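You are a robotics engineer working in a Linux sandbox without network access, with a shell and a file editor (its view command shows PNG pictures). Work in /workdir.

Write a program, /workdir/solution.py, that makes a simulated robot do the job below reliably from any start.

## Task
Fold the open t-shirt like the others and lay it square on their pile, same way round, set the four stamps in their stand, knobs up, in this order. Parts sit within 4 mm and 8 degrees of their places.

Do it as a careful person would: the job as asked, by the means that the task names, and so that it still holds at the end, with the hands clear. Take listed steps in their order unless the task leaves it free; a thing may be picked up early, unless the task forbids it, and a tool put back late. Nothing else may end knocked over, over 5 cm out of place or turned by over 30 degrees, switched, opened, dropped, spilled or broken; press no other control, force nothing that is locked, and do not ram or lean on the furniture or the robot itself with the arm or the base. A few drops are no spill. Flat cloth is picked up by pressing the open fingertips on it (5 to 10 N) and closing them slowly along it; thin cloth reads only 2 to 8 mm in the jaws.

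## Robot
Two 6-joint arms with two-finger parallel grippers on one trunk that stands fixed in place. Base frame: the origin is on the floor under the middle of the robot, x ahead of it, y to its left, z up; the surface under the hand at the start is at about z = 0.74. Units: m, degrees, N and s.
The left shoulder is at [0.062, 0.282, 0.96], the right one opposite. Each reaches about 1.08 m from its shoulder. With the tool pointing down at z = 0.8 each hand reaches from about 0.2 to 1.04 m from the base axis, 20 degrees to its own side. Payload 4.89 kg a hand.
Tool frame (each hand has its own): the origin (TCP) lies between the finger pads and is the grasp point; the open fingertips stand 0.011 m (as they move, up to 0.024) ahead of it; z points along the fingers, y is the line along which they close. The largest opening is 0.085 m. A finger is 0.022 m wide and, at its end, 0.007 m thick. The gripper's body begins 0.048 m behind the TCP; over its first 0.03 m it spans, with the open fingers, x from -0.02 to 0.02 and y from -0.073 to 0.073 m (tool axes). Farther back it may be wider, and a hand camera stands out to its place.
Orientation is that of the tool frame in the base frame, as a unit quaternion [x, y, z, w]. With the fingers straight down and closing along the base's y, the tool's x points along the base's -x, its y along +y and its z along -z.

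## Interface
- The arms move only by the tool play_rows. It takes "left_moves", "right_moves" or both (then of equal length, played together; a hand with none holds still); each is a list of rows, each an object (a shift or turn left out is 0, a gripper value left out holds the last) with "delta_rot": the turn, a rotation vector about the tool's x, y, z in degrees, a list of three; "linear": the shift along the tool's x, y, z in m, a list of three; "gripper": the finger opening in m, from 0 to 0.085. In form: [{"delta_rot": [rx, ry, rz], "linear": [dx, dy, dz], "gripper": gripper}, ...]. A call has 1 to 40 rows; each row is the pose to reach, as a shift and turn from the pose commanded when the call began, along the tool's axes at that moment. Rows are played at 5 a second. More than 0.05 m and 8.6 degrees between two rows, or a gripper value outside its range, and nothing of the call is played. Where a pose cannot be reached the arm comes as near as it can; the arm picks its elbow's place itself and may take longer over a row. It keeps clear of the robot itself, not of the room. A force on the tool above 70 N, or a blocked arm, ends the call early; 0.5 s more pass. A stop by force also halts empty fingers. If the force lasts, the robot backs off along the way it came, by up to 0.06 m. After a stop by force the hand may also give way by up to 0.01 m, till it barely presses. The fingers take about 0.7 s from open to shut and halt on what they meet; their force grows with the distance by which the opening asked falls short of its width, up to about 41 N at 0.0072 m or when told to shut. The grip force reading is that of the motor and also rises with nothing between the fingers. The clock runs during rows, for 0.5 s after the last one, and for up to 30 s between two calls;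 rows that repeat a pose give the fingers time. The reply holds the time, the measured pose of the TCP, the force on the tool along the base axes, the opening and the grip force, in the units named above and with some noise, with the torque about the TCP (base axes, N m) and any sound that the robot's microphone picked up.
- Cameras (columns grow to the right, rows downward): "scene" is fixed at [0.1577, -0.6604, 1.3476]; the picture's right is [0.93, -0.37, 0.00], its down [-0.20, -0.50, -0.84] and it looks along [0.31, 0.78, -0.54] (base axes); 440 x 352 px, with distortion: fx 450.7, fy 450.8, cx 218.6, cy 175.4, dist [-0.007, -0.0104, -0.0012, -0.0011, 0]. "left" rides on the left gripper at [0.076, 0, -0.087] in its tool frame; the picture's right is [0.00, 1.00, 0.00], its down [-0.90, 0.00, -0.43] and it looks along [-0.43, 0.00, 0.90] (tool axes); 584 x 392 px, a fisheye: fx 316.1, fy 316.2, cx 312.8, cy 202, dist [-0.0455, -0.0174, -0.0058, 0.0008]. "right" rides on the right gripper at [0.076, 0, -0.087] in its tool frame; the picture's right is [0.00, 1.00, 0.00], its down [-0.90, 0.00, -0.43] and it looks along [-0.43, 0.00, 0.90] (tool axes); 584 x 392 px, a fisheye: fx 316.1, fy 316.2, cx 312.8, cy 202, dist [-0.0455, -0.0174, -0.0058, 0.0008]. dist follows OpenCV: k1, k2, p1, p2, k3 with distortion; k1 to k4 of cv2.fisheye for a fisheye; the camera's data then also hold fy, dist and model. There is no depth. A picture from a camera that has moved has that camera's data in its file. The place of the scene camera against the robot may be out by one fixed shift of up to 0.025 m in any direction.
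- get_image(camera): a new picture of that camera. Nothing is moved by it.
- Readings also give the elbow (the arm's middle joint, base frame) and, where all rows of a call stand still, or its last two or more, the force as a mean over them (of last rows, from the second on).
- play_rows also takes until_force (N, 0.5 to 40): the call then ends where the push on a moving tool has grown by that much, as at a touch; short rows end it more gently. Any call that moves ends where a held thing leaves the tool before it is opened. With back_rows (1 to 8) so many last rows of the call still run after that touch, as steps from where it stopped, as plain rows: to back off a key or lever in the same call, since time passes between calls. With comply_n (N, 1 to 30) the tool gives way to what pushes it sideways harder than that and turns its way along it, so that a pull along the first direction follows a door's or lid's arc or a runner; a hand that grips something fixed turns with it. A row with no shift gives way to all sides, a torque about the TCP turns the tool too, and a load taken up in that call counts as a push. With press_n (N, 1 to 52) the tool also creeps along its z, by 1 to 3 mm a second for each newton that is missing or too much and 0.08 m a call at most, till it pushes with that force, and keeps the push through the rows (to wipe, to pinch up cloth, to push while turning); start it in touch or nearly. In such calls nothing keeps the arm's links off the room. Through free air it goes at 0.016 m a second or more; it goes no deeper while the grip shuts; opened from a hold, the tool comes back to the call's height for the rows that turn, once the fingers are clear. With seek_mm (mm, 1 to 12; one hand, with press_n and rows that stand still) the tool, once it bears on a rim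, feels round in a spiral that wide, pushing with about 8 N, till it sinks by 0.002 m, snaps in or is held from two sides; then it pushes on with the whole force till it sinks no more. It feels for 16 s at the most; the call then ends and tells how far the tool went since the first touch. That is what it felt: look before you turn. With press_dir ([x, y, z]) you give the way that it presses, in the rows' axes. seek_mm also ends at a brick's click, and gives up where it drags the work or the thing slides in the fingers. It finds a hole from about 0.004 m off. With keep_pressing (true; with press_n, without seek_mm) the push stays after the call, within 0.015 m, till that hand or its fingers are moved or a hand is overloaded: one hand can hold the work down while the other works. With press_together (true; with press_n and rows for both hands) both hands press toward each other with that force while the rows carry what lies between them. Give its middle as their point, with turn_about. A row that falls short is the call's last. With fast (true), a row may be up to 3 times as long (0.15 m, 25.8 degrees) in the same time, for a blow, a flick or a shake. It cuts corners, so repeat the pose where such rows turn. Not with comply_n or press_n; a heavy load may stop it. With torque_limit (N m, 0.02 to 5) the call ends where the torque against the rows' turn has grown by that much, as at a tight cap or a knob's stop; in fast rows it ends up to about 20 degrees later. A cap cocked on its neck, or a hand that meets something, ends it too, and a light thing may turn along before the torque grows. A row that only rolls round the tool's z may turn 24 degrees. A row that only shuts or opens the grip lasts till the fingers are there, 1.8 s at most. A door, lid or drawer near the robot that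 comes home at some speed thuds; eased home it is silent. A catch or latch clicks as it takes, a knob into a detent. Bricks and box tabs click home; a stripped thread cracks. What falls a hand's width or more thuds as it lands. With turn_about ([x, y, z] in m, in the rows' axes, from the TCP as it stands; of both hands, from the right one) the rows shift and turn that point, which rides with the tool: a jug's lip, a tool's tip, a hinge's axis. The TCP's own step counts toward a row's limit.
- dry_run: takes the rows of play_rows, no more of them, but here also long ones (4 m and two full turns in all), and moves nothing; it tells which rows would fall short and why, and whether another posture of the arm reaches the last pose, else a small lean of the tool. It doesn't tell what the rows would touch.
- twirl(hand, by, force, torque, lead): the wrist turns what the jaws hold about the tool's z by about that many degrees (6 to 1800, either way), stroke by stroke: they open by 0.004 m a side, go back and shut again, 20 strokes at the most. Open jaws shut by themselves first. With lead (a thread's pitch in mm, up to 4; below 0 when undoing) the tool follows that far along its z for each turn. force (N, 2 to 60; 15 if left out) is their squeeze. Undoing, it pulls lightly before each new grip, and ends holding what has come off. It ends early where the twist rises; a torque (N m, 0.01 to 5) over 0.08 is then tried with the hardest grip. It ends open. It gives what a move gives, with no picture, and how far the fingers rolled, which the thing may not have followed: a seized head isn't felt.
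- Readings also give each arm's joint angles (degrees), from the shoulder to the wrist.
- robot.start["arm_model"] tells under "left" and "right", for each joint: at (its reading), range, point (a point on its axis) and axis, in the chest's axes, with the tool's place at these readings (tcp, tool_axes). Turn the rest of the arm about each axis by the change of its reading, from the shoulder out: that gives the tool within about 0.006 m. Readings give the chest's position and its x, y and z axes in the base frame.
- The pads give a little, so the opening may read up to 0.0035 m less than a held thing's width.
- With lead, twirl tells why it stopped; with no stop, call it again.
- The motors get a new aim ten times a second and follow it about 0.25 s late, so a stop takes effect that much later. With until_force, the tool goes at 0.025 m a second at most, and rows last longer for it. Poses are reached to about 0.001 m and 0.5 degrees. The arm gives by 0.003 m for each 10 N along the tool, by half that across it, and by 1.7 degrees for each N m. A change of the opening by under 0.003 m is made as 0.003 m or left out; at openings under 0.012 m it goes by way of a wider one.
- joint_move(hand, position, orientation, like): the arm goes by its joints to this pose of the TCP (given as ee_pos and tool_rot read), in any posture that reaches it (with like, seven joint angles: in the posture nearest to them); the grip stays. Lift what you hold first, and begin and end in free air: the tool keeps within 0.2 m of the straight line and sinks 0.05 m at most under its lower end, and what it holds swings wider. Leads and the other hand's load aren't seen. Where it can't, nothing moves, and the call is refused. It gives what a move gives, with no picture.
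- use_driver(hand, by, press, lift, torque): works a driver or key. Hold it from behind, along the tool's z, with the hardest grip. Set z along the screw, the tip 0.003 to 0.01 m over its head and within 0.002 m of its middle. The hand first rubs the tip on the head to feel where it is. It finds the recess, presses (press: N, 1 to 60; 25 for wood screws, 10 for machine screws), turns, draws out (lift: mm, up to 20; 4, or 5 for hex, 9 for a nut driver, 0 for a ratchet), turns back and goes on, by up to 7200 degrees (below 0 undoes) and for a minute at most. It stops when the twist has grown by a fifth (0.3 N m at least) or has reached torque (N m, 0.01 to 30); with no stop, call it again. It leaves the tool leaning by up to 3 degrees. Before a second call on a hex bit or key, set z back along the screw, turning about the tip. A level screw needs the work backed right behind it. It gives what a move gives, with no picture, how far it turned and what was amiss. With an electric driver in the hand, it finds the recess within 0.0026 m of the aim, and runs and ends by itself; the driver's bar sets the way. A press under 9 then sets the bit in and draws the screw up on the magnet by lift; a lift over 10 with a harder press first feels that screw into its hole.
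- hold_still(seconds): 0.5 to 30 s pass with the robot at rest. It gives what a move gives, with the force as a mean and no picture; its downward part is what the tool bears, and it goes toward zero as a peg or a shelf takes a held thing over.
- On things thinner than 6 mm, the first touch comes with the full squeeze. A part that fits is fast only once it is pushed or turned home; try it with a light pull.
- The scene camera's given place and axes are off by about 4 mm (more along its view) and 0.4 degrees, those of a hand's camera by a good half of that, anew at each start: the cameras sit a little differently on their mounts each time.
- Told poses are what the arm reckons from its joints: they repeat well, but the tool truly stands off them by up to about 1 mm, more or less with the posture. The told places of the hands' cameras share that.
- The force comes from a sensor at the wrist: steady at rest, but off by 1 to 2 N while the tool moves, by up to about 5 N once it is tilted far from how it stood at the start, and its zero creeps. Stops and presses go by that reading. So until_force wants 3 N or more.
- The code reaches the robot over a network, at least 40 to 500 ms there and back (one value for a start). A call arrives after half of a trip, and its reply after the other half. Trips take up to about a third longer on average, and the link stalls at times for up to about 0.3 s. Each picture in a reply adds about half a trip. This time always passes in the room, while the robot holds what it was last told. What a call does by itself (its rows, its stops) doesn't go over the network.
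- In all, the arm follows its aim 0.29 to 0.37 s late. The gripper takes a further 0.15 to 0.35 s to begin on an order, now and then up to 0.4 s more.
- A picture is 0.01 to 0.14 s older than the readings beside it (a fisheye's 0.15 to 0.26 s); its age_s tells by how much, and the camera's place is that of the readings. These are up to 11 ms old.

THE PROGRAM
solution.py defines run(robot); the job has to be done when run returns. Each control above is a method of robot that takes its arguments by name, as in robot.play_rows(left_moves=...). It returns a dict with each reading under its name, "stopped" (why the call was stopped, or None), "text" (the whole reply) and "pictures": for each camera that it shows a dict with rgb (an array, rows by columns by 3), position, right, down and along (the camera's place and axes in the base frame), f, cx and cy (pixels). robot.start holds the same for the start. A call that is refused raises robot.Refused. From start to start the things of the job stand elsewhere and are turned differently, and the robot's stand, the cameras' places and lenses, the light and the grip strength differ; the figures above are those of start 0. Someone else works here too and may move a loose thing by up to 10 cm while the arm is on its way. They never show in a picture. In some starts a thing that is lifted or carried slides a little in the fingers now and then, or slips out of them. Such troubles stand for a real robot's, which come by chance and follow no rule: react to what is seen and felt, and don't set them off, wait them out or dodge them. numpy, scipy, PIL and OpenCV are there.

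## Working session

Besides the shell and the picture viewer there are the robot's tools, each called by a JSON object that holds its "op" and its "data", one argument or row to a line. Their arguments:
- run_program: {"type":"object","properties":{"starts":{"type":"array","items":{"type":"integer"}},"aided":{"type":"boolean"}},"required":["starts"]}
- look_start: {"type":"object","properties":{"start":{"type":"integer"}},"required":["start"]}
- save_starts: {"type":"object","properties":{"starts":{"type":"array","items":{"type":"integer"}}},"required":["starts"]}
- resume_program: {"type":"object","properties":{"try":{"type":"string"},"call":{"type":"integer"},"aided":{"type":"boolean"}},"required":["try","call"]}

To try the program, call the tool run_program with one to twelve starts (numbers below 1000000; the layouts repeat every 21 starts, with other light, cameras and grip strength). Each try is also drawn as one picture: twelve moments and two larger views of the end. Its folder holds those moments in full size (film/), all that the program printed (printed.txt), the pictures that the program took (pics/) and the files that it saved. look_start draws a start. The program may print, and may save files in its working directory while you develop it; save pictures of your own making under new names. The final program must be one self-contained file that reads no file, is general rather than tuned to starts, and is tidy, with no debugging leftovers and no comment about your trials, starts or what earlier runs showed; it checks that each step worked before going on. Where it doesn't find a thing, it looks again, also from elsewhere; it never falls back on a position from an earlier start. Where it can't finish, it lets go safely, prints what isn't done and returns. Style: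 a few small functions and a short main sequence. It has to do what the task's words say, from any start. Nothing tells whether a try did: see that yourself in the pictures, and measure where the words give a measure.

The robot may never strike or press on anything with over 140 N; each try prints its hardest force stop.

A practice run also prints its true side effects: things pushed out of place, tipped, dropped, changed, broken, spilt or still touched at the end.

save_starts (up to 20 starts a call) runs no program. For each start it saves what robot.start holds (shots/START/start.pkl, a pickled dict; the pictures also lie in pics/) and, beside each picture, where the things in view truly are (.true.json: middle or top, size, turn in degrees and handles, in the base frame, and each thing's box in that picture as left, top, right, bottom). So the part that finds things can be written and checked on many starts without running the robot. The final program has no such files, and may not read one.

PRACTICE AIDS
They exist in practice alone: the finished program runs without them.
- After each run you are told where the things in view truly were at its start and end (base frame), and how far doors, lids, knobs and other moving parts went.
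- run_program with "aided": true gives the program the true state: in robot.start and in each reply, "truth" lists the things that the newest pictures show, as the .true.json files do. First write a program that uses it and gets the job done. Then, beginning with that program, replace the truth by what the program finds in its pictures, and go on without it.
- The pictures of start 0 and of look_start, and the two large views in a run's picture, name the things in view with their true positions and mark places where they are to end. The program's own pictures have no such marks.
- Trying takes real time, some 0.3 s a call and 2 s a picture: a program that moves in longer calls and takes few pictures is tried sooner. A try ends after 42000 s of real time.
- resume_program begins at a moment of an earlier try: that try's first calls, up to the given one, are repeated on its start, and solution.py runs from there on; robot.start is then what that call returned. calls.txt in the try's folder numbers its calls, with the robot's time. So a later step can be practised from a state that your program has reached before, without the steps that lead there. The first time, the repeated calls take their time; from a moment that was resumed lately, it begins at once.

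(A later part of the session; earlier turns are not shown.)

{"op": "run_program", "data": {
  "starts": [3,9,14,17,19,1,4,0,8,18,2,5],
  "aided": true
}}

```text
start 3: the program ran to its end; ended at 105 s after 78 calls; force stops 0; side effects: none; picture: runs/012_start3/film.png
truly, at the start (base frame, m): blue t-shirt middle [0.744, 0.25, 0.742], its own corners (two of the hem, then the upper outer ends) [[0.966, 0.428, 0.742], [0.984, 0.096, 0.742], [0.642, -0.008, 0.743], [0.616, 0.496, 0.743]], the middle of its top edge [0.541, 0.239, 0.742], 100% lying open; round stamp middle [0.789, 0.005, 0.763], turned -69.0 degrees; round stamp middle [0.901, -0.16, 0.763], turned -62.0 degrees; round stamp middle [0.863, 0.042, 0.763], turned -89.0 degrees; round stamp middle [0.83, -0.077, 0.763], turned 30.0 degrees; stamp stand middle [0.685, -0.15, 0.749], turned 90.0 degrees; napkin middle [0.37, 0.26, 0.741], its own corners [[0.206, 0.127, 0.741], [0.502, 0.097, 0.742], [0.528, 0.392, 0.741], [0.242, 0.422, 0.741]], 99% lying open; hexagonal resist block middle [0.5, 0.545, 0.758], turned -73.0 degrees; blue indigo pot middle [0.425, 0.545, 0.766], turned -90.0 degrees; kit case middle [0.395, -0.11, 0.757], turned -90.0 degrees; triangular resist block middle [0.356, 0.547, 0.758], turned -73.0 degrees
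truly, at the end (base frame, m): blue t-shirt middle [0.735, 0.274, 0.746], its own corners (two of the hem, then the upper outer ends) [[0.967, 0.415, 0.742], [0.945, 0.147, 0.753], [0.641, 0.213, 0.757], [0.616, 0.491, 0.743]], the middle of its top edge [0.542, 0.235, 0.742], 79% lying open; round stamp middle [0.789, 0.005, 0.763], turned -69.0 degrees; round stamp middle [0.901, -0.16, 0.763], turned -62.0 degrees; round stamp middle [0.863, 0.042, 0.763], turned -89.0 degrees; round stamp middle [0.83, -0.077, 0.763], turned 30.0 degrees
EXC

start 9: the program ran to its end; ended at 64 s after 47 calls; force stops 0; side effects: none; picture: runs/012_start9/film.png
truly, at the start (base frame, m): blue t-shirt middle [0.744, 0.25, 0.742], its own corners (two of the hem, then the upper outer ends) [[0.966, 0.428, 0.742], [0.984, 0.096, 0.742], [0.642, -0.008, 0.743], [0.616, 0.496, 0.743]], the middle of its top edge [0.541, 0.239, 0.742], 100% lying open; round stamp middle [0.874, 0.031, 0.763], turned -140.0 degrees; round stamp middle [0.849, -0.147, 0.763], turned 6.0 degrees; round stamp middle [0.84, -0.058, 0.763], turned 106.0 degrees; round stamp middle [0.955, -0.162, 0.763], turned -105.0 degrees; kit case middle [0.395, -0.11, 0.757], turned -90.0 degrees; stamp stand middle [0.685, -0.15, 0.749], turned 90.0 degrees; hexagonal resist block middle [0.5, 0.545, 0.758], turned -73.0 degrees; blue indigo pot middle [0.425, 0.545, 0.766], turned -90.0 degrees; folded blue t-shirt middle [0.776, 0.655, 0.771], turned 98.0 degrees
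truly, at the end (base frame, m): blue t-shirt middle [0.734, 0.25, 0.749], its own corners (two of the hem, then the upper outer ends) [[0.919, 0.397, 0.742], [0.946, 0.143, 0.755], [0.621, 0.241, 0.753], [0.623, 0.185, 0.756]], the middle of its top edge [0.542, 0.237, 0.742], 53% lying open; round stamp middle [0.874, 0.031, 0.763], turned -140.0 degrees; round stamp middle [0.849, -0.147, 0.763], turned 6.0 degrees; round stamp middle [0.84, -0.058, 0.763], turned 106.0 degrees; round stamp middle [0.955, -0.162, 0.763], turned -105.0 degrees
EXC

start 14: the program ran to its end; ended at 76 s after 59 calls; force stops 0; side effects: none; picture: runs/012_start14/film.png
truly, at the start (base frame, m): blue t-shirt middle [0.744, 0.25, 0.742], its own corners (two of the hem, then the upper outer ends) [[0.966, 0.428, 0.742], [0.984, 0.096, 0.742], [0.642, -0.008, 0.743], [0.616, 0.496, 0.743]], the middle of its top edge [0.541, 0.239, 0.742], 100% lying open; round stamp middle [0.831, 0.015, 0.763], turned 92.0 degrees; round stamp middle [0.949, -0.202, 0.763], turned -81.0 degrees; round stamp middle [0.773, -0.263, 0.763], turned 153.0 degrees; round stamp middle [0.817, -0.178, 0.763], turned -119.0 degrees; kit case middle [0.395, -0.11, 0.757], turned -90.0 degrees; napkin middle [0.37, 0.26, 0.741], its own corners [[0.206, 0.127, 0.741], [0.502, 0.097, 0.742], [0.528, 0.392, 0.741], [0.242, 0.422, 0.741]], 99% lying open; stamp stand middle [0.685, -0.15, 0.749], turned 90.0 degrees
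truly, at the end (base frame, m): blue t-shirt middle [0.744, 0.25, 0.742], its own corners (two of the hem, then the upper outer ends) [[0.966, 0.428, 0.742], [0.984, 0.096, 0.742], [0.642, -0.008, 0.743], [0.616, 0.496, 0.743]], the middle of its top edge [0.541, 0.239, 0.742], 100% lying open; round stamp middle [0.831, 0.015, 0.763], turned 92.0 degrees; round stamp middle [0.949, -0.202, 0.763], turned -81.0 degrees; round stamp middle [0.773, -0.263, 0.763], turned 153.0 degrees; round stamp middle [0.817, -0.178, 0.763], turned -119.0 degrees
EXC

start 17: the program ran to its end; ended at 54 s after 37 calls; force stops 0; side effects: none; picture: runs/012_start17/film.png
truly, at the start (base frame, m): blue t-shirt middle [0.744, 0.25, 0.742], its own corners (two of the hem, then the upper outer ends) [[0.966, 0.428, 0.742], [0.984, 0.096, 0.742], [0.642, -0.008, 0.743], [0.616, 0.496, 0.743]], the middle of its top edge [0.541, 0.239, 0.742], 100% lying open; round stamp middle [0.871, -0.106, 0.763], turned 81.0 degrees; round stamp middle [0.946, -0.071, 0.763], turned -66.0 degrees; round stamp middle [0.923, -0.187, 0.763], turned -144.0 degrees; round stamp middle [0.842, -0.003, 0.763], turned 104.0 degrees; kit case middle [0.395, -0.11, 0.757], turned -90.0 degrees; stamp stand middle [0.685, -0.15, 0.749], turned 90.0 degrees; hexagonal resist block middle [0.5, 0.545, 0.758], turned -73.0 degrees; blue indigo pot middle [0.425, 0.545, 0.766], turned -90.0 degrees; napkin middle [0.37, 0.26, 0.741], its own corners [[0.206, 0.127, 0.741], [0.502, 0.097, 0.742], [0.528, 0.392, 0.741], [0.242, 0.422, 0.741]], 99% lying open; folded blue t-shirt middle [0.776, 0.65, 0.771], turned 77.0 degrees; folded blue t-shirt middle [0.778, 0.648, 0.75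], turned 74.0 degrees; square resist block middle [0.462, 0.625, 0.758], turned -73.0 degrees; triangular resist block middle [0.356, 0.547, 0.758], turned -73.0 degrees
truly, at the end (base frame, m): blue t-shirt middle [0.728, 0.275, 0.746], its own corners (two of the hem, then the upper outer ends) [[0.967, 0.41, 0.742], [0.906, 0.106, 0.759], [0.594, 0.203, 0.751], [0.616, 0.491, 0.742]], the middle of its top edge [0.542, 0.234, 0.742], 77% lying open; round stamp middle [0.871, -0.106, 0.763], turned 81.0 degrees; round stamp middle [0.946, -0.071, 0.763], turned -66.0 degrees; round stamp middle [0.923, -0.187, 0.763], turned -144.0 degrees; round stamp middle [0.842, -0.003, 0.763], turned 104.0 degrees
EXC

start 19: the program ran to its end; ended at 110 s after 70 calls; force stops 0; side effects: none; picture: runs/012_start19/film.png
truly, at the start (base frame, m): blue t-shirt middle [0.744, 0.25, 0.742], its own corners (two of the hem, then the upper outer ends) [[0.966, 0.428, 0.742], [0.984, 0.096, 0.742], [0.642, -0.008, 0.743], [0.616, 0.496, 0.743]], the middle of its top edge [0.541, 0.239, 0.742], 100% lying open; round stamp middle [0.796, 0.05, 0.763], turned -78.0 degrees; round stamp middle [0.791, -0.028, 0.763], turned -12.0 degrees; round stamp middle [0.933, -0.142, 0.763], turned -70.0 degrees; round stamp middle [0.774, -0.209, 0.763], turned -104.0 degrees; stamp stand middle [0.685, -0.15, 0.749], turned 90.0 degrees; kit case middle [0.395, -0.11, 0.757], turned -90.0 degrees; napkin middle [0.37, 0.26, 0.741], its own corners [[0.206, 0.127, 0.741], [0.502, 0.097, 0.742], [0.528, 0.392, 0.741], [0.242, 0.422, 0.741]], 99% lying open; hexagonal resist block middle [0.5, 0.545, 0.758], turned -73.0 degrees; blue indigo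 pot middle [0.425, 0.545, 0.766], turned -90.0 degrees
truly, at the end (base frame, m): blue t-shirt middle [0.736, 0.272, 0.745], its own corners (two of the hem, then the upper outer ends) [[0.965, 0.421, 0.742], [0.929, 0.092, 0.744], [0.617, 0.195, 0.749], [0.616, 0.492, 0.743]], the middle of its top edge [0.542, 0.235, 0.742], 82% lying open; round stamp middle [0.796, 0.05, 0.763], turned -78.0 degrees; round stamp middle [0.791, -0.028, 0.763], turned -12.0 degrees; round stamp middle [0.933, -0.142, 0.763], turned -70.0 degrees; round stamp middle [0.774, -0.209, 0.763], turned -104.0 degrees
EXC

start 1: the program ran to its end; ended at 93 s after 72 calls; force stops 0; side effects: none; picture: runs/012_start1/film.png
truly, at the start (base frame, m): blue t-shirt middle [0.744, 0.2, 0.742], its own corners (two of the hem, then the upper outer ends) [[0.966, 0.378, 0.742], [0.984, 0.046, 0.742], [0.642, -0.058, 0.743], [0.616, 0.446, 0.743]], the middle of its top edge [0.541, 0.189, 0.742], 100% lying open; round stamp middle [0.914, -0.312, 0.763], turned 148.0 degrees; round stamp middle [0.873, -0.218, 0.763], turned 143.0 degrees; round stamp middle [0.855, -0.135, 0.763], turned 81.0 degrees; round stamp middle [0.78, -0.216, 0.763], turned -12.0 degrees; napkin middle [0.37, 0.21, 0.741], its own corners [[0.206, 0.077, 0.741], [0.502, 0.047, 0.742], [0.528, 0.342, 0.741], [0.242, 0.372, 0.741]], 99% lying open; stamp stand middle [0.685, -0.2, 0.749], turned 90.0 degrees; kit case middle [0.395, -0.16, 0.757], turned -90.0 degrees
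truly, at the end (base frame, m): blue t-shirt middle [0.735, 0.226, 0.745], its own corners (two of the hem, then the upper outer ends) [[0.967, 0.363, 0.742], [0.941, 0.087, 0.756], [0.637, 0.194, 0.766], [0.617, 0.442, 0.743]], the middle of its top edge [0.542, 0.185, 0.742], 78% lying open; round stamp middle [0.914, -0.312, 0.763], turned 148.0 degrees; round stamp middle [0.873, -0.218, 0.763], turned 143.0 degrees; round stamp middle [0.855, -0.135, 0.763], turned 81.0 degrees; round stamp middle [0.78, -0.216, 0.763], turned -12.0 degrees
EXC

start 4: the program ran to its end; ended at 148 s after 118 calls; force stops 0; side effects: pt tee is still touched; picture: runs/012_start4/film.png
truly, at the start (base frame, m): blue t-shirt middle [0.744, 0.1, 0.742], its own corners (two of the hem, then the upper outer ends) [[0.966, 0.278, 0.742], [0.984, -0.054, 0.742], [0.642, -0.158, 0.743], [0.616, 0.346, 0.743]], the middle of its top edge [0.541, 0.089, 0.742], 100% lying open; round stamp middle [0.825, -0.194, 0.763], turned -135.0 degrees; round stamp middle [0.903, -0.417, 0.763], turned 20.0 degrees; round stamp middle [0.921, -0.295, 0.763], turned 89.0 degrees; round stamp middle [0.758, -0.325, 0.763], turned 95.0 degrees; stamp stand middle [0.685, -0.3, 0.749], turned 90.0 degrees; kit case middle [0.395, -0.26, 0.757], turned -90.0 degrees; napkin middle [0.37, 0.11, 0.741], its own corners [[0.206, -0.023, 0.741], [0.502, -0.053, 0.742], [0.528, 0.242, 0.741], [0.242, 0.272, 0.741]], 99% lying open
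truly, at the end (base frame, m): blue t-shirt middle [0.665, 0.092, 0.932], its own corners (two of the hem, then the upper outer ends) [[0.61, 0.085, 0.839], [0.637, 0.045, 0.852], [0.642, 0.096, 0.873], [0.632, 0.133, 0.812]], the middle of its top edge [0.669, 0.08, 0.82], 12% lying open; round stamp middle [0.825, -0.194, 0.763], turned -135.0 degrees; round stamp middle [0.903, -0.417, 0.763], turned 20.0 degrees; round stamp middle [0.921, -0.295, 0.763], turned 89.0 degrees; round stamp middle [0.758, -0.325, 0.763], turned 95.0 degrees; kit case middle [0.395, -0.26, 0.757], turned -90.0 degrees; napkin middle [0.37, 0.11, 0.741], its own corners [[0.206, -0.023, 0.741], [0.502, -0.053, 0.742], [0.528, 0.242, 0.741], [0.242, 0.272, 0.741]], 99% lying open
EXC

start 0: the program ran to its end; ended at 154 s after 113 calls; force stops 0; side effects: pt tee is still touched; picture: runs/012_start0/film.png
truly, at the start (base frame, m): blue t-shirt middle [0.506, -0.25, 0.742], its own corners (two of the hem, then the upper outer ends) [[0.283, -0.428, 0.742], [0.266, -0.096, 0.742], [0.608, 0.008, 0.743], [0.634, -0.496, 0.743]], the middle of its top edge [0.709, -0.239, 0.742], 100% lying open; round stamp middle [0.33, 0.109, 0.763], turned 72.0 degrees; round stamp middle [0.319, 0.242, 0.763], turned 2.0 degrees; round stamp middle [0.407, -0.052, 0.763], turned -17.0 degrees; round stamp middle [0.457, 0.216, 0.763], turned 17.0 degrees; stamp stand middle [0.565, 0.15, 0.749], turned -90.0 degrees; kit case middle [0.855, 0.11, 0.757], turned 90.0 degrees; napkin middle [0.88, -0.26, 0.741], its own corners [[1.044, -0.128, 0.741], [0.748, -0.097, 0.742], [0.722, -0.392, 0.741], [1.008, -0.422, 0.741]], 99% lying open; hexagonal resist block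 middle [0.75, -0.545, 0.758], turned 107.0 degrees
truly, at the end (base frame, m): blue t-shirt middle [0.602, -0.247, 0.8], its own corners (two of the hem, then the upper outer ends) [[0.632, -0.272, 1.032], [0.656, -0.325, 0.787], [0.591, -0.247, 0.759], [0.614, -0.192, 0.754]], the middle of its top edge [0.699, -0.241, 0.742], 20% lying open; round stamp middle [0.33, 0.109, 0.763], turned 72.0 degrees; round stamp middle [0.319, 0.242, 0.763], turned 2.0 degrees; round stamp middle [0.407, -0.052, 0.763], turned -17.0 degrees; round stamp middle [0.457, 0.216, 0.763], turned 17.0 degrees; napkin middle [0.88, -0.26, 0.741], its own corners [[1.044, -0.128, 0.741], [0.748, -0.097, 0.742], [0.722, -0.392, 0.741], [1.008, -0.422, 0.741]], 99% lying open; hexagonal resist block middle [0.75, -0.545, 0.758], turned 107.0 degrees
EXC

start 8: the program ran to its end; ended at 167 s after 114 calls; force stops 0; side effects: none; picture: runs/012_start8/film.png
truly, at the start (base frame, m): blue t-shirt middle [0.506, -0.25, 0.742], its own corners (two of the hem, then the upper outer ends) [[0.283, -0.428, 0.742], [0.266, -0.096, 0.742], [0.608, 0.008, 0.743], [0.634, -0.496, 0.743]], the middle of its top edge [0.709, -0.239, 0.742], 100% lying open; round stamp middle [0.372, 0.023, 0.763], turned 159.0 degrees; round stamp middle [0.34, 0.112, 0.763], turned -35.0 degrees; round stamp middle [0.453, 0.128, 0.763], turned 5.0 degrees; round stamp middle [0.429, 0.231, 0.763], turned -81.0 degrees; stamp stand middle [0.565, 0.15, 0.749], turned -90.0 degrees; napkin middle [0.88, -0.26, 0.741], its own corners [[1.044, -0.128, 0.741], [0.748, -0.097, 0.742], [0.722, -0.392, 0.741], [1.008, -0.422, 0.741]], 99% lying open; kit case middle [0.855, 0.11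, 0.757], turned 90.0 degrees; hexagonal resist block middle [0.75, -0.545, 0.758], turned 107.0 degrees
truly, at the end (base frame, m): blue t-shirt middle [0.432, -0.601, 0.797], its own corners (two of the hem, then the upper outer ends) [[0.401, -0.679, 0.812], [0.477, -0.606, 0.783], [0.581, -0.599, 0.76], [0.452, -0.584, 0.782]], the middle of its top edge [0.536, -0.598, 0.783], 31% lying open; round stamp middle [0.372, 0.023, 0.763], turned 159.0 degrees; round stamp middle [0.34, 0.112, 0.763], turned -35.0 degrees; round stamp middle [0.453, 0.128, 0.763], turned 5.0 degrees; round stamp middle [0.429, 0.231, 0.763], turned -81.0 degrees; folded blue t-shirt middle [0.437, -0.609, 0.771], turned -80.0 degrees; folded blue t-shirt middle [0.437, -0.6, 0.75], turned -83.0 degrees; hexagonal resist block middle [0.75, -0.545, 0.758], turned 107.0 degrees

start 18: the program ran to its end; ended at 193 s after 151 calls; force stops 0; side effects: pt tee is still touched; picture: runs/012_start18/film.png
truly, at the start (base frame, m): blue t-shirt middle [0.806, -0.25, 0.742], its own corners (two of the hem, then the upper outer ends) [[0.583, -0.428, 0.742], [0.566, -0.096, 0.742], [0.908, 0.008, 0.743], [0.934, -0.496, 0.743]], the middle of its top edge [1.009, -0.239, 0.742], 100% lying open; round stamp middle [0.771, 0.147, 0.763], turned -76.0 degrees; round stamp middle [0.657, 0.232, 0.763], turned -23.0 degrees; round stamp middle [0.722, 0.048, 0.763], turned -4.0 degrees; round stamp middle [0.6, 0.093, 0.763], turned -89.0 degrees
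truly, at the end (base frame, m): blue t-shirt middle [0.963, -0.242, 0.927], its own corners (two of the hem, then the upper outer ends) [[0.962, -0.235, 0.994], [0.959, -0.163, 0.954], [0.962, -0.241, 0.903], [0.976, -0.275, 0.891]], the middle of its top edge [0.937, -0.233, 0.816], 11% lying open; round stamp middle [0.771, 0.147, 0.763], turned -76.0 degrees; round stamp middle [0.657, 0.232, 0.763], turned -23.0 degrees; round stamp middle [0.722, 0.048, 0.763], turned -4.0 degrees; round stamp middle [0.6, 0.093, 0.763], turned -89.0 degrees; napkin middle [1.18, -0.26, 0.741], its own corners [[1.344, -0.128, 0.741], [1.048, -0.097, 0.742], [1.022, -0.392, 0.741], [1.308, -0.423, 0.741]], 99% lying open; hexagonal resist block middle [1.05, -0.545, 0.758], turned 107.0 degrees; blue indigo pot middle [1.125, -0.545, 0.766], turned 90.0 degrees
EXC

start 2: the program ran to its end; ended at 164 s after 117 calls; force stops 0; side effects: none; picture: runs/012_start2/film.png
truly, at the start (base frame, m): blue t-shirt middle [0.744, 0.15, 0.742], its own corners (two of the hem, then the upper outer ends) [[0.966, 0.328, 0.742], [0.984, -0.004, 0.742], [0.642, -0.108, 0.743], [0.616, 0.396, 0.743]], the middle of its top edge [0.541, 0.139, 0.742], 100% lying open; round stamp middle [0.922, -0.083, 0.763], turned -154.0 degrees; round stamp middle [0.78, -0.139, 0.763], turned 20.0 degrees; round stamp middle [0.857, -0.17, 0.763], turned -144.0 degrees; round stamp middle [0.873, -0.365, 0.763], turned 126.0 degrees; napkin middle [0.37, 0.16, 0.741], its own corners [[0.206, 0.027, 0.741], [0.502, -0.003, 0.742], [0.528, 0.292, 0.741], [0.242, 0.322, 0.741]], 99% lying open; kit case middle [0.395, -0.21, 0.757], turned -90.0 degrees; stamp stand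 middle [0.685, -0.25, 0.749], turned 90.0 degrees; hexagonal resist block middle [0.5, 0.445, 0.758], turned -73.0 degrees; blue indigo pot middle [0.425, 0.445, 0.766], turned -90.0 degrees
truly, at the end (base frame, m): blue t-shirt middle [0.672, 0.135, 0.757], its own corners (two of the hem, then the upper outer ends) [[0.623, 0.058, 0.779], [0.77, 0.111, 0.788], [0.578, 0.103, 0.751], [0.604, 0.167, 0.764]], the middle of its top edge [0.546, 0.141, 0.742], 29% lying open; round stamp middle [0.922, -0.083, 0.763], turned -154.0 degrees; round stamp middle [0.78, -0.139, 0.763], turned 20.0 degrees; round stamp middle [0.857, -0.17, 0.763], turned -144.0 degrees; round stamp middle [0.873, -0.365, 0.763], turned 126.0 degrees; folded blue t-shirt middle [0.741, 0.53, 0.75], turned 75.0 degrees; folded blue t-shirt middle [0.739, 0.531, 0.771], turned 77.0 degrees; stamp stand middle [0.685, -0.25, 0.749], turned 90.0 degrees; hexagonal resist block middle [0.5, 0.445, 0.758], turned -73.0 degrees; kit case middle [0.395, -0.21, 0.757], turned -90.0 degrees; napkin middle [0.37, 0.16, 0.741], its own corners [[0.206, 0.027, 0.741], [0.502, -0.003, 0.742], [0.528, 0.292, 0.741], [0.242, 0.322, 0.741]], 99% lying open
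EXC

start 5: the program ran to its end; ended at 52 s after 35 calls; force stops 0; side effects: none; picture: runs/012_start5/film.png
truly, at the start (base frame, m): blue t-shirt middle [0.744, 0.2, 0.742], its own corners (two of the hem, then the upper outer ends) [[0.966, 0.378, 0.742], [0.984, 0.046, 0.742], [0.642, -0.058, 0.743], [0.616, 0.446, 0.743]], the middle of its top edge [0.541, 0.189, 0.742], 100% lying open; round stamp middle [0.837, -0.062, 0.763], turned 48.0 degrees; round stamp middle [0.89, -0.214, 0.763], turned 178.0 degrees; round stamp middle [0.901, -0.299, 0.763], turned -14.0 degrees; round stamp middle [0.958, -0.092, 0.763], turned -167.0 degrees; stamp stand middle [0.685, -0.2, 0.749], turned 90.0 degrees; kit case middle [0.395, -0.16, 0.757], turned -90.0 degrees; napkin middle [0.37, 0.21, 0.741], its own corners [[0.206, 0.077, 0.741], [0.502, 0.047, 0.742], [0.528, 0.342, 0.741], [0.242, 0.372, 0.741]], 99% lying open; hexagonal resist block middle [0.5, 0.495, 0.758], turned -73.0 degrees; blue indigo pot middle [0.425, 0.495, 0.766], turned -90.0 degrees
truly, at the end (base frame, m): blue t-shirt middle [0.734, 0.223, 0.745], its own corners (two of the hem, then the upper outer ends) [[0.965, 0.369, 0.742], [0.92, 0.043, 0.743], [0.625, 0.15, 0.752], [0.616, 0.442, 0.743]], the middle of its top edge [0.542, 0.185, 0.742], 81% lying open; round stamp middle [0.837, -0.062, 0.763], turned 48.0 degrees; round stamp middle [0.89, -0.214, 0.763], turned 178.0 degrees; round stamp middle [0.901, -0.299, 0.763], turned -14.0 degrees; round stamp middle [0.958, -0.092, 0.763], turned -167.0 degrees
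EXC
```

```bash
cd /workdir; for d in runs/012_start*; do echo "== $d"; tail -n 14 $d/log.txt; done
```

```text
== runs/012_start0
         ~~~~^^^^^^^
  File "solution.py", line 684, in run
    fold_shirt(hands)
    ~~~~~~~~~~^^^^^^^
  File "solution.py", line 525, in fold_shirt
    lay_on_pile(hand, shirt, pile, top)
    ~~~~~~~~~~~^^^^^^^^^^^^^^^^^^^^^^^^
  File "solution.py", line 499, in lay_on_pile
    hand.travel(in_reach(hand, pile.at((-0.135, 0)), hanging, yaw, np.zeros(2)))
                ~~~~~~~~^^^^^^^^^^^^^^^^^^^^^^^^^^^^^^^^^^^^^^^^^^^^^^^^^^^^^^^
  File "solution.py", line 193, in in_reach
    raise Trouble(f'{xy.round(2)} is out of reach')
<run_path>.Trouble: [ 0.6  -0.65] is out of reach

== runs/012_start1
         ~~~~^^^^^^^
  File "solution.py", line 684, in run
    fold_shirt(hands)
    ~~~~~~~~~~^^^^^^^
  File "solution.py", line 523, in fold_shirt
    step(hand, shirt, side)
    ~~~~^^^^^^^^^^^^^^^^^^^
  File "solution.py", line 414, in fold_hem_corner
    points, depth = outline(hand, shirt, (-0.15, 0))
                    ~~~~~~~^^^^^^^^^^^^^^^^^^^^^^^^^
  File "solution.py", line 366, in outline
    raise Trouble('the t-shirt is no longer where it lay')
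<run_path>.Trouble: the t-shirt is no longer where it lay

== runs/012_start14
         ~~~~^^^^^^^
  File "solution.py", line 684, in run
    fold_shirt(hands)
    ~~~~~~~~~~^^^^^^^
  File "solution.py", line 523, in fold_shirt
    step(hand, shirt, side)
    ~~~~^^^^^^^^^^^^^^^^^^^
  File "solution.py", line 414, in fold_hem_corner
    points, depth = outline(hand, shirt, (-0.15, 0))
                    ~~~~~~~^^^^^^^^^^^^^^^^^^^^^^^^^
  File "solution.py", line 366, in outline
    raise Trouble('the t-shirt is no longer where it lay')
<run_path>.Trouble: the t-shirt is no longer where it lay

== runs/012_start17
         ~~~~^^^^^^^
  File "solution.py", line 684, in run
    fold_shirt(hands)
    ~~~~~~~~~~^^^^^^^
  File "solution.py", line 523, in fold_shirt
    step(hand, shirt, side)
    ~~~~^^^^^^^^^^^^^^^^^^^
  File "solution.py", line 414, in fold_hem_corner
    points, depth = outline(hand, shirt, (-0.15, 0))
                    ~~~~~~~^^^^^^^^^^^^^^^^^^^^^^^^^
  File "solution.py", line 366, in outline
    raise Trouble('the t-shirt is no longer where it lay')
<run_path>.Trouble: the t-shirt is no longer where it lay

== runs/012_start18
    fold_shirt(hands)
    ~~~~~~~~~~^^^^^^^
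  File "solution.py", line 525, in fold_shirt
    lay_on_pile(hand, shirt, pile, top)
    ~~~~~~~~~~~^^^^^^^^^^^^^^^^^^^^^^^^
  File "solution.py", line 495, in lay_on_pile
    hand.go([shifted(hand.aim, np.r_[0.01 * inward, 0.06]), in_reach(hand, edge + 0.06 * inward, 0.16, yaw, np.zeros(2)),
    ~~~~~~~^^^^^^^^^^^^^^^^^^^^^^^^^^^^^^^^^^^^^^^^^^^^^^^^^^^^^^^^^^^^^^^^^^^^^^^^^^^^^^^^^^^^^^^^^^^^^^^^^^^^^^^^^^^^^^
             in_reach(hand, edge + 0.12 * inward, hanging, yaw, np.zeros(2))], step=0.035)
             ^^^^^^^^^^^^^^^^^^^^^^^^^^^^^^^^^^^^^^^^^^^^^^^^^^^^^^^^^^^^^^^^^^^^^^^^^^^^^
  File "solution.py", line 139, in go
    raise Trouble(f"the {self.side} hand did not get through: {self.reply['stopped']}")
<run_path>.Trouble: the right hand did not get through: None

== runs/012_start19
         ~~~~^^^^^^^
  File "solution.py", line 684, in run
    fold_shirt(hands)
    ~~~~~~~~~~^^^^^^^
  File "solution.py", line 523, in fold_shirt
    step(hand, shirt, side)
    ~~~~^^^^^^^^^^^^^^^^^^^
  File "solution.py", line 414, in fold_hem_corner
    points, depth = outline(hand, shirt, (-0.15, 0))
                    ~~~~~~~^^^^^^^^^^^^^^^^^^^^^^^^^
  File "solution.py", line 366, in outline
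    raise Trouble('the t-shirt is no longer where it lay')
<run_path>.Trouble: the t-shirt is no longer where it lay

== runs/012_start2
    ~~~~~~~~~~~^^^^^^^^^^^^^^^^^^^^^^^^
  File "solution.py", line 492, in lay_on_pile
    if not grip_fold(hand, edge, shirt.heading, yaw):
           ~~~~~~~~~^^^^^^^^^^^^^^^^^^^^^^^^^^^^^^^^
  File "solution.py", line 479, in grip_fold
    hand.travel(shifted(start, 0.03 * UP))
    ~~~~~~~~~~~^^^^^^^^^^^^^^^^^^^^^^^^^^^
  File "solution.py", line 159, in travel
    self.go([start, Pose((start.pos + end.pos) / 2, middle.rot, pose.grip), end, pose])
    ~~~~~~~^^^^^^^^^^^^^^^^^^^^^^^^^^^^^^^^^^^^^^^^^^^^^^^^^^^^^^^^^^^^^^^^^^^^^^^^^^^^
  File "solution.py", line 139, in go
    raise Trouble(f"the {self.side} hand did not get through: {self.reply['stopped']}")
<run_path>.Trouble: the left hand did not get through: None

== runs/012_start3
         ~~~~^^^^^^^
  File "solution.py", line 684, in run
    fold_shirt(hands)
    ~~~~~~~~~~^^^^^^^
  File "solution.py", line 523, in fold_shirt
    step(hand, shirt, side)
    ~~~~^^^^^^^^^^^^^^^^^^^
  File "solution.py", line 414, in fold_hem_corner
    points, depth = outline(hand, shirt, (-0.15, 0))
                    ~~~~~~~^^^^^^^^^^^^^^^^^^^^^^^^^
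  File "solution.py", line 366, in outline
    raise Trouble('the t-shirt is no longer where it lay')
<run_path>.Trouble: the t-shirt is no longer where it lay

== runs/012_start4
         ~~~~^^^^^^^
  File "solution.py", line 684, in run
    fold_shirt(hands)
    ~~~~~~~~~~^^^^^^^
  File "solution.py", line 525, in fold_shirt
    lay_on_pile(hand, shirt, pile, top)
    ~~~~~~~~~~~^^^^^^^^^^^^^^^^^^^^^^^^
  File "solution.py", line 499, in lay_on_pile
    hand.travel(in_reach(hand, pile.at((-0.135, 0)), hanging, yaw, np.zeros(2)))
                ~~~~~~~~^^^^^^^^^^^^^^^^^^^^^^^^^^^^^^^^^^^^^^^^^^^^^^^^^^^^^^^
  File "solution.py", line 193, in in_reach
    raise Trouble(f'{xy.round(2)} is out of reach')
<run_path>.Trouble: [0.65 0.45] is out of reach

== runs/012_start5
         ~~~~^^^^^^^
  File "solution.py", line 684, in run
    fold_shirt(hands)
    ~~~~~~~~~~^^^^^^^
  File "solution.py", line 523, in fold_shirt
    step(hand, shirt, side)
    ~~~~^^^^^^^^^^^^^^^^^^^
  File "solution.py", line 414, in fold_hem_corner
    points, depth = outline(hand, shirt, (-0.15, 0))
                    ~~~~~~~^^^^^^^^^^^^^^^^^^^^^^^^^
  File "solution.py", line 366, in outline
    raise Trouble('the t-shirt is no longer where it lay')
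<run_path>.Trouble: the t-shirt is no longer where it lay

== runs/012_start8
fold grip t 142.2 p [0.473, -0.2486, 0.7681] F [2.7, 0.5, 8.5] gap 0.0072 gf 15.7 None
  reach [ 0.5316 -0.2466] 93 [0. 0.] 0
  reach [ 0.5915 -0.2435] 93 [0. 0.] 0
up t 145.4 p [0.5906, -0.2436, 1.0667] F [-0.3, -0.3, -0.3] gap 0.0048 gf 26.8 None
  reach [ 0.5676 -0.5881] 280 [0. 0.] 0
hang t 151.1 p [0.567, -0.588, 1.0658] F [-0.1, 0.2, -0.5] gap 0.0048 gf 27.0 None
  reach [ 0.5676 -0.5881] 280 [0. 0.] 0
  reach [ 0.5136 -0.5981] 280 [0. 0.] 0
  reach [ 0.4349 -0.6127] 280 [0. 0.] 0
  reach [ 0.3759 -0.6236] 280 [0. 0.] 0
  reach [ 0.3199 -0.634 ] 280 [0. 0.] 0
  reach [ 0.3317 -0.6318] 280 [0. 0.] 0
laid t 156.7 p [0.3315, -0.631, 0.8232] F [-0.7, 0.1, 1.0] gap 0.0048 gf 26.2 None
END [{'centre': [0.432, -0.601, 0.797], 'corners': [[0.384, -0.719, 0.796], [0.581, -0.599, 0.76], [0.493, -0.479, 0.79], [0.301, -0.594, 0.798]], 'top_z': 0.826, 'own_corners': [[0.401, -0.679, 0.812], [0.477, -0.606, 0.783], [0.581, -0.599, 0.76], [0.452, -0.584, 0.782]], 'neck': [0.536, -0.598, 0.783]}] [{'centre': [0.437, -0.609, 0.771], 'yaw': -80.0, 'tilt': 0}, {'centre': [0.437, -0.6, 0.75], 'yaw': -83.0, 'tilt': 0}]
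== runs/012_start9
         ~~~~^^^^^^^
  File "solution.py", line 684, in run
    fold_shirt(hands)
    ~~~~~~~~~~^^^^^^^
  File "solution.py", line 523, in fold_shirt
    step(hand, shirt, side)
    ~~~~^^^^^^^^^^^^^^^^^^^
  File "solution.py", line 414, in fold_hem_corner
    points, depth = outline(hand, shirt, (-0.15, 0))
                    ~~~~~~~^^^^^^^^^^^^^^^^^^^^^^^^^
  File "solution.py", line 366, in outline
    raise Trouble('the t-shirt is no longer where it lay')
<run_path>.Trouble: the t-shirt is no longer where it lay
```

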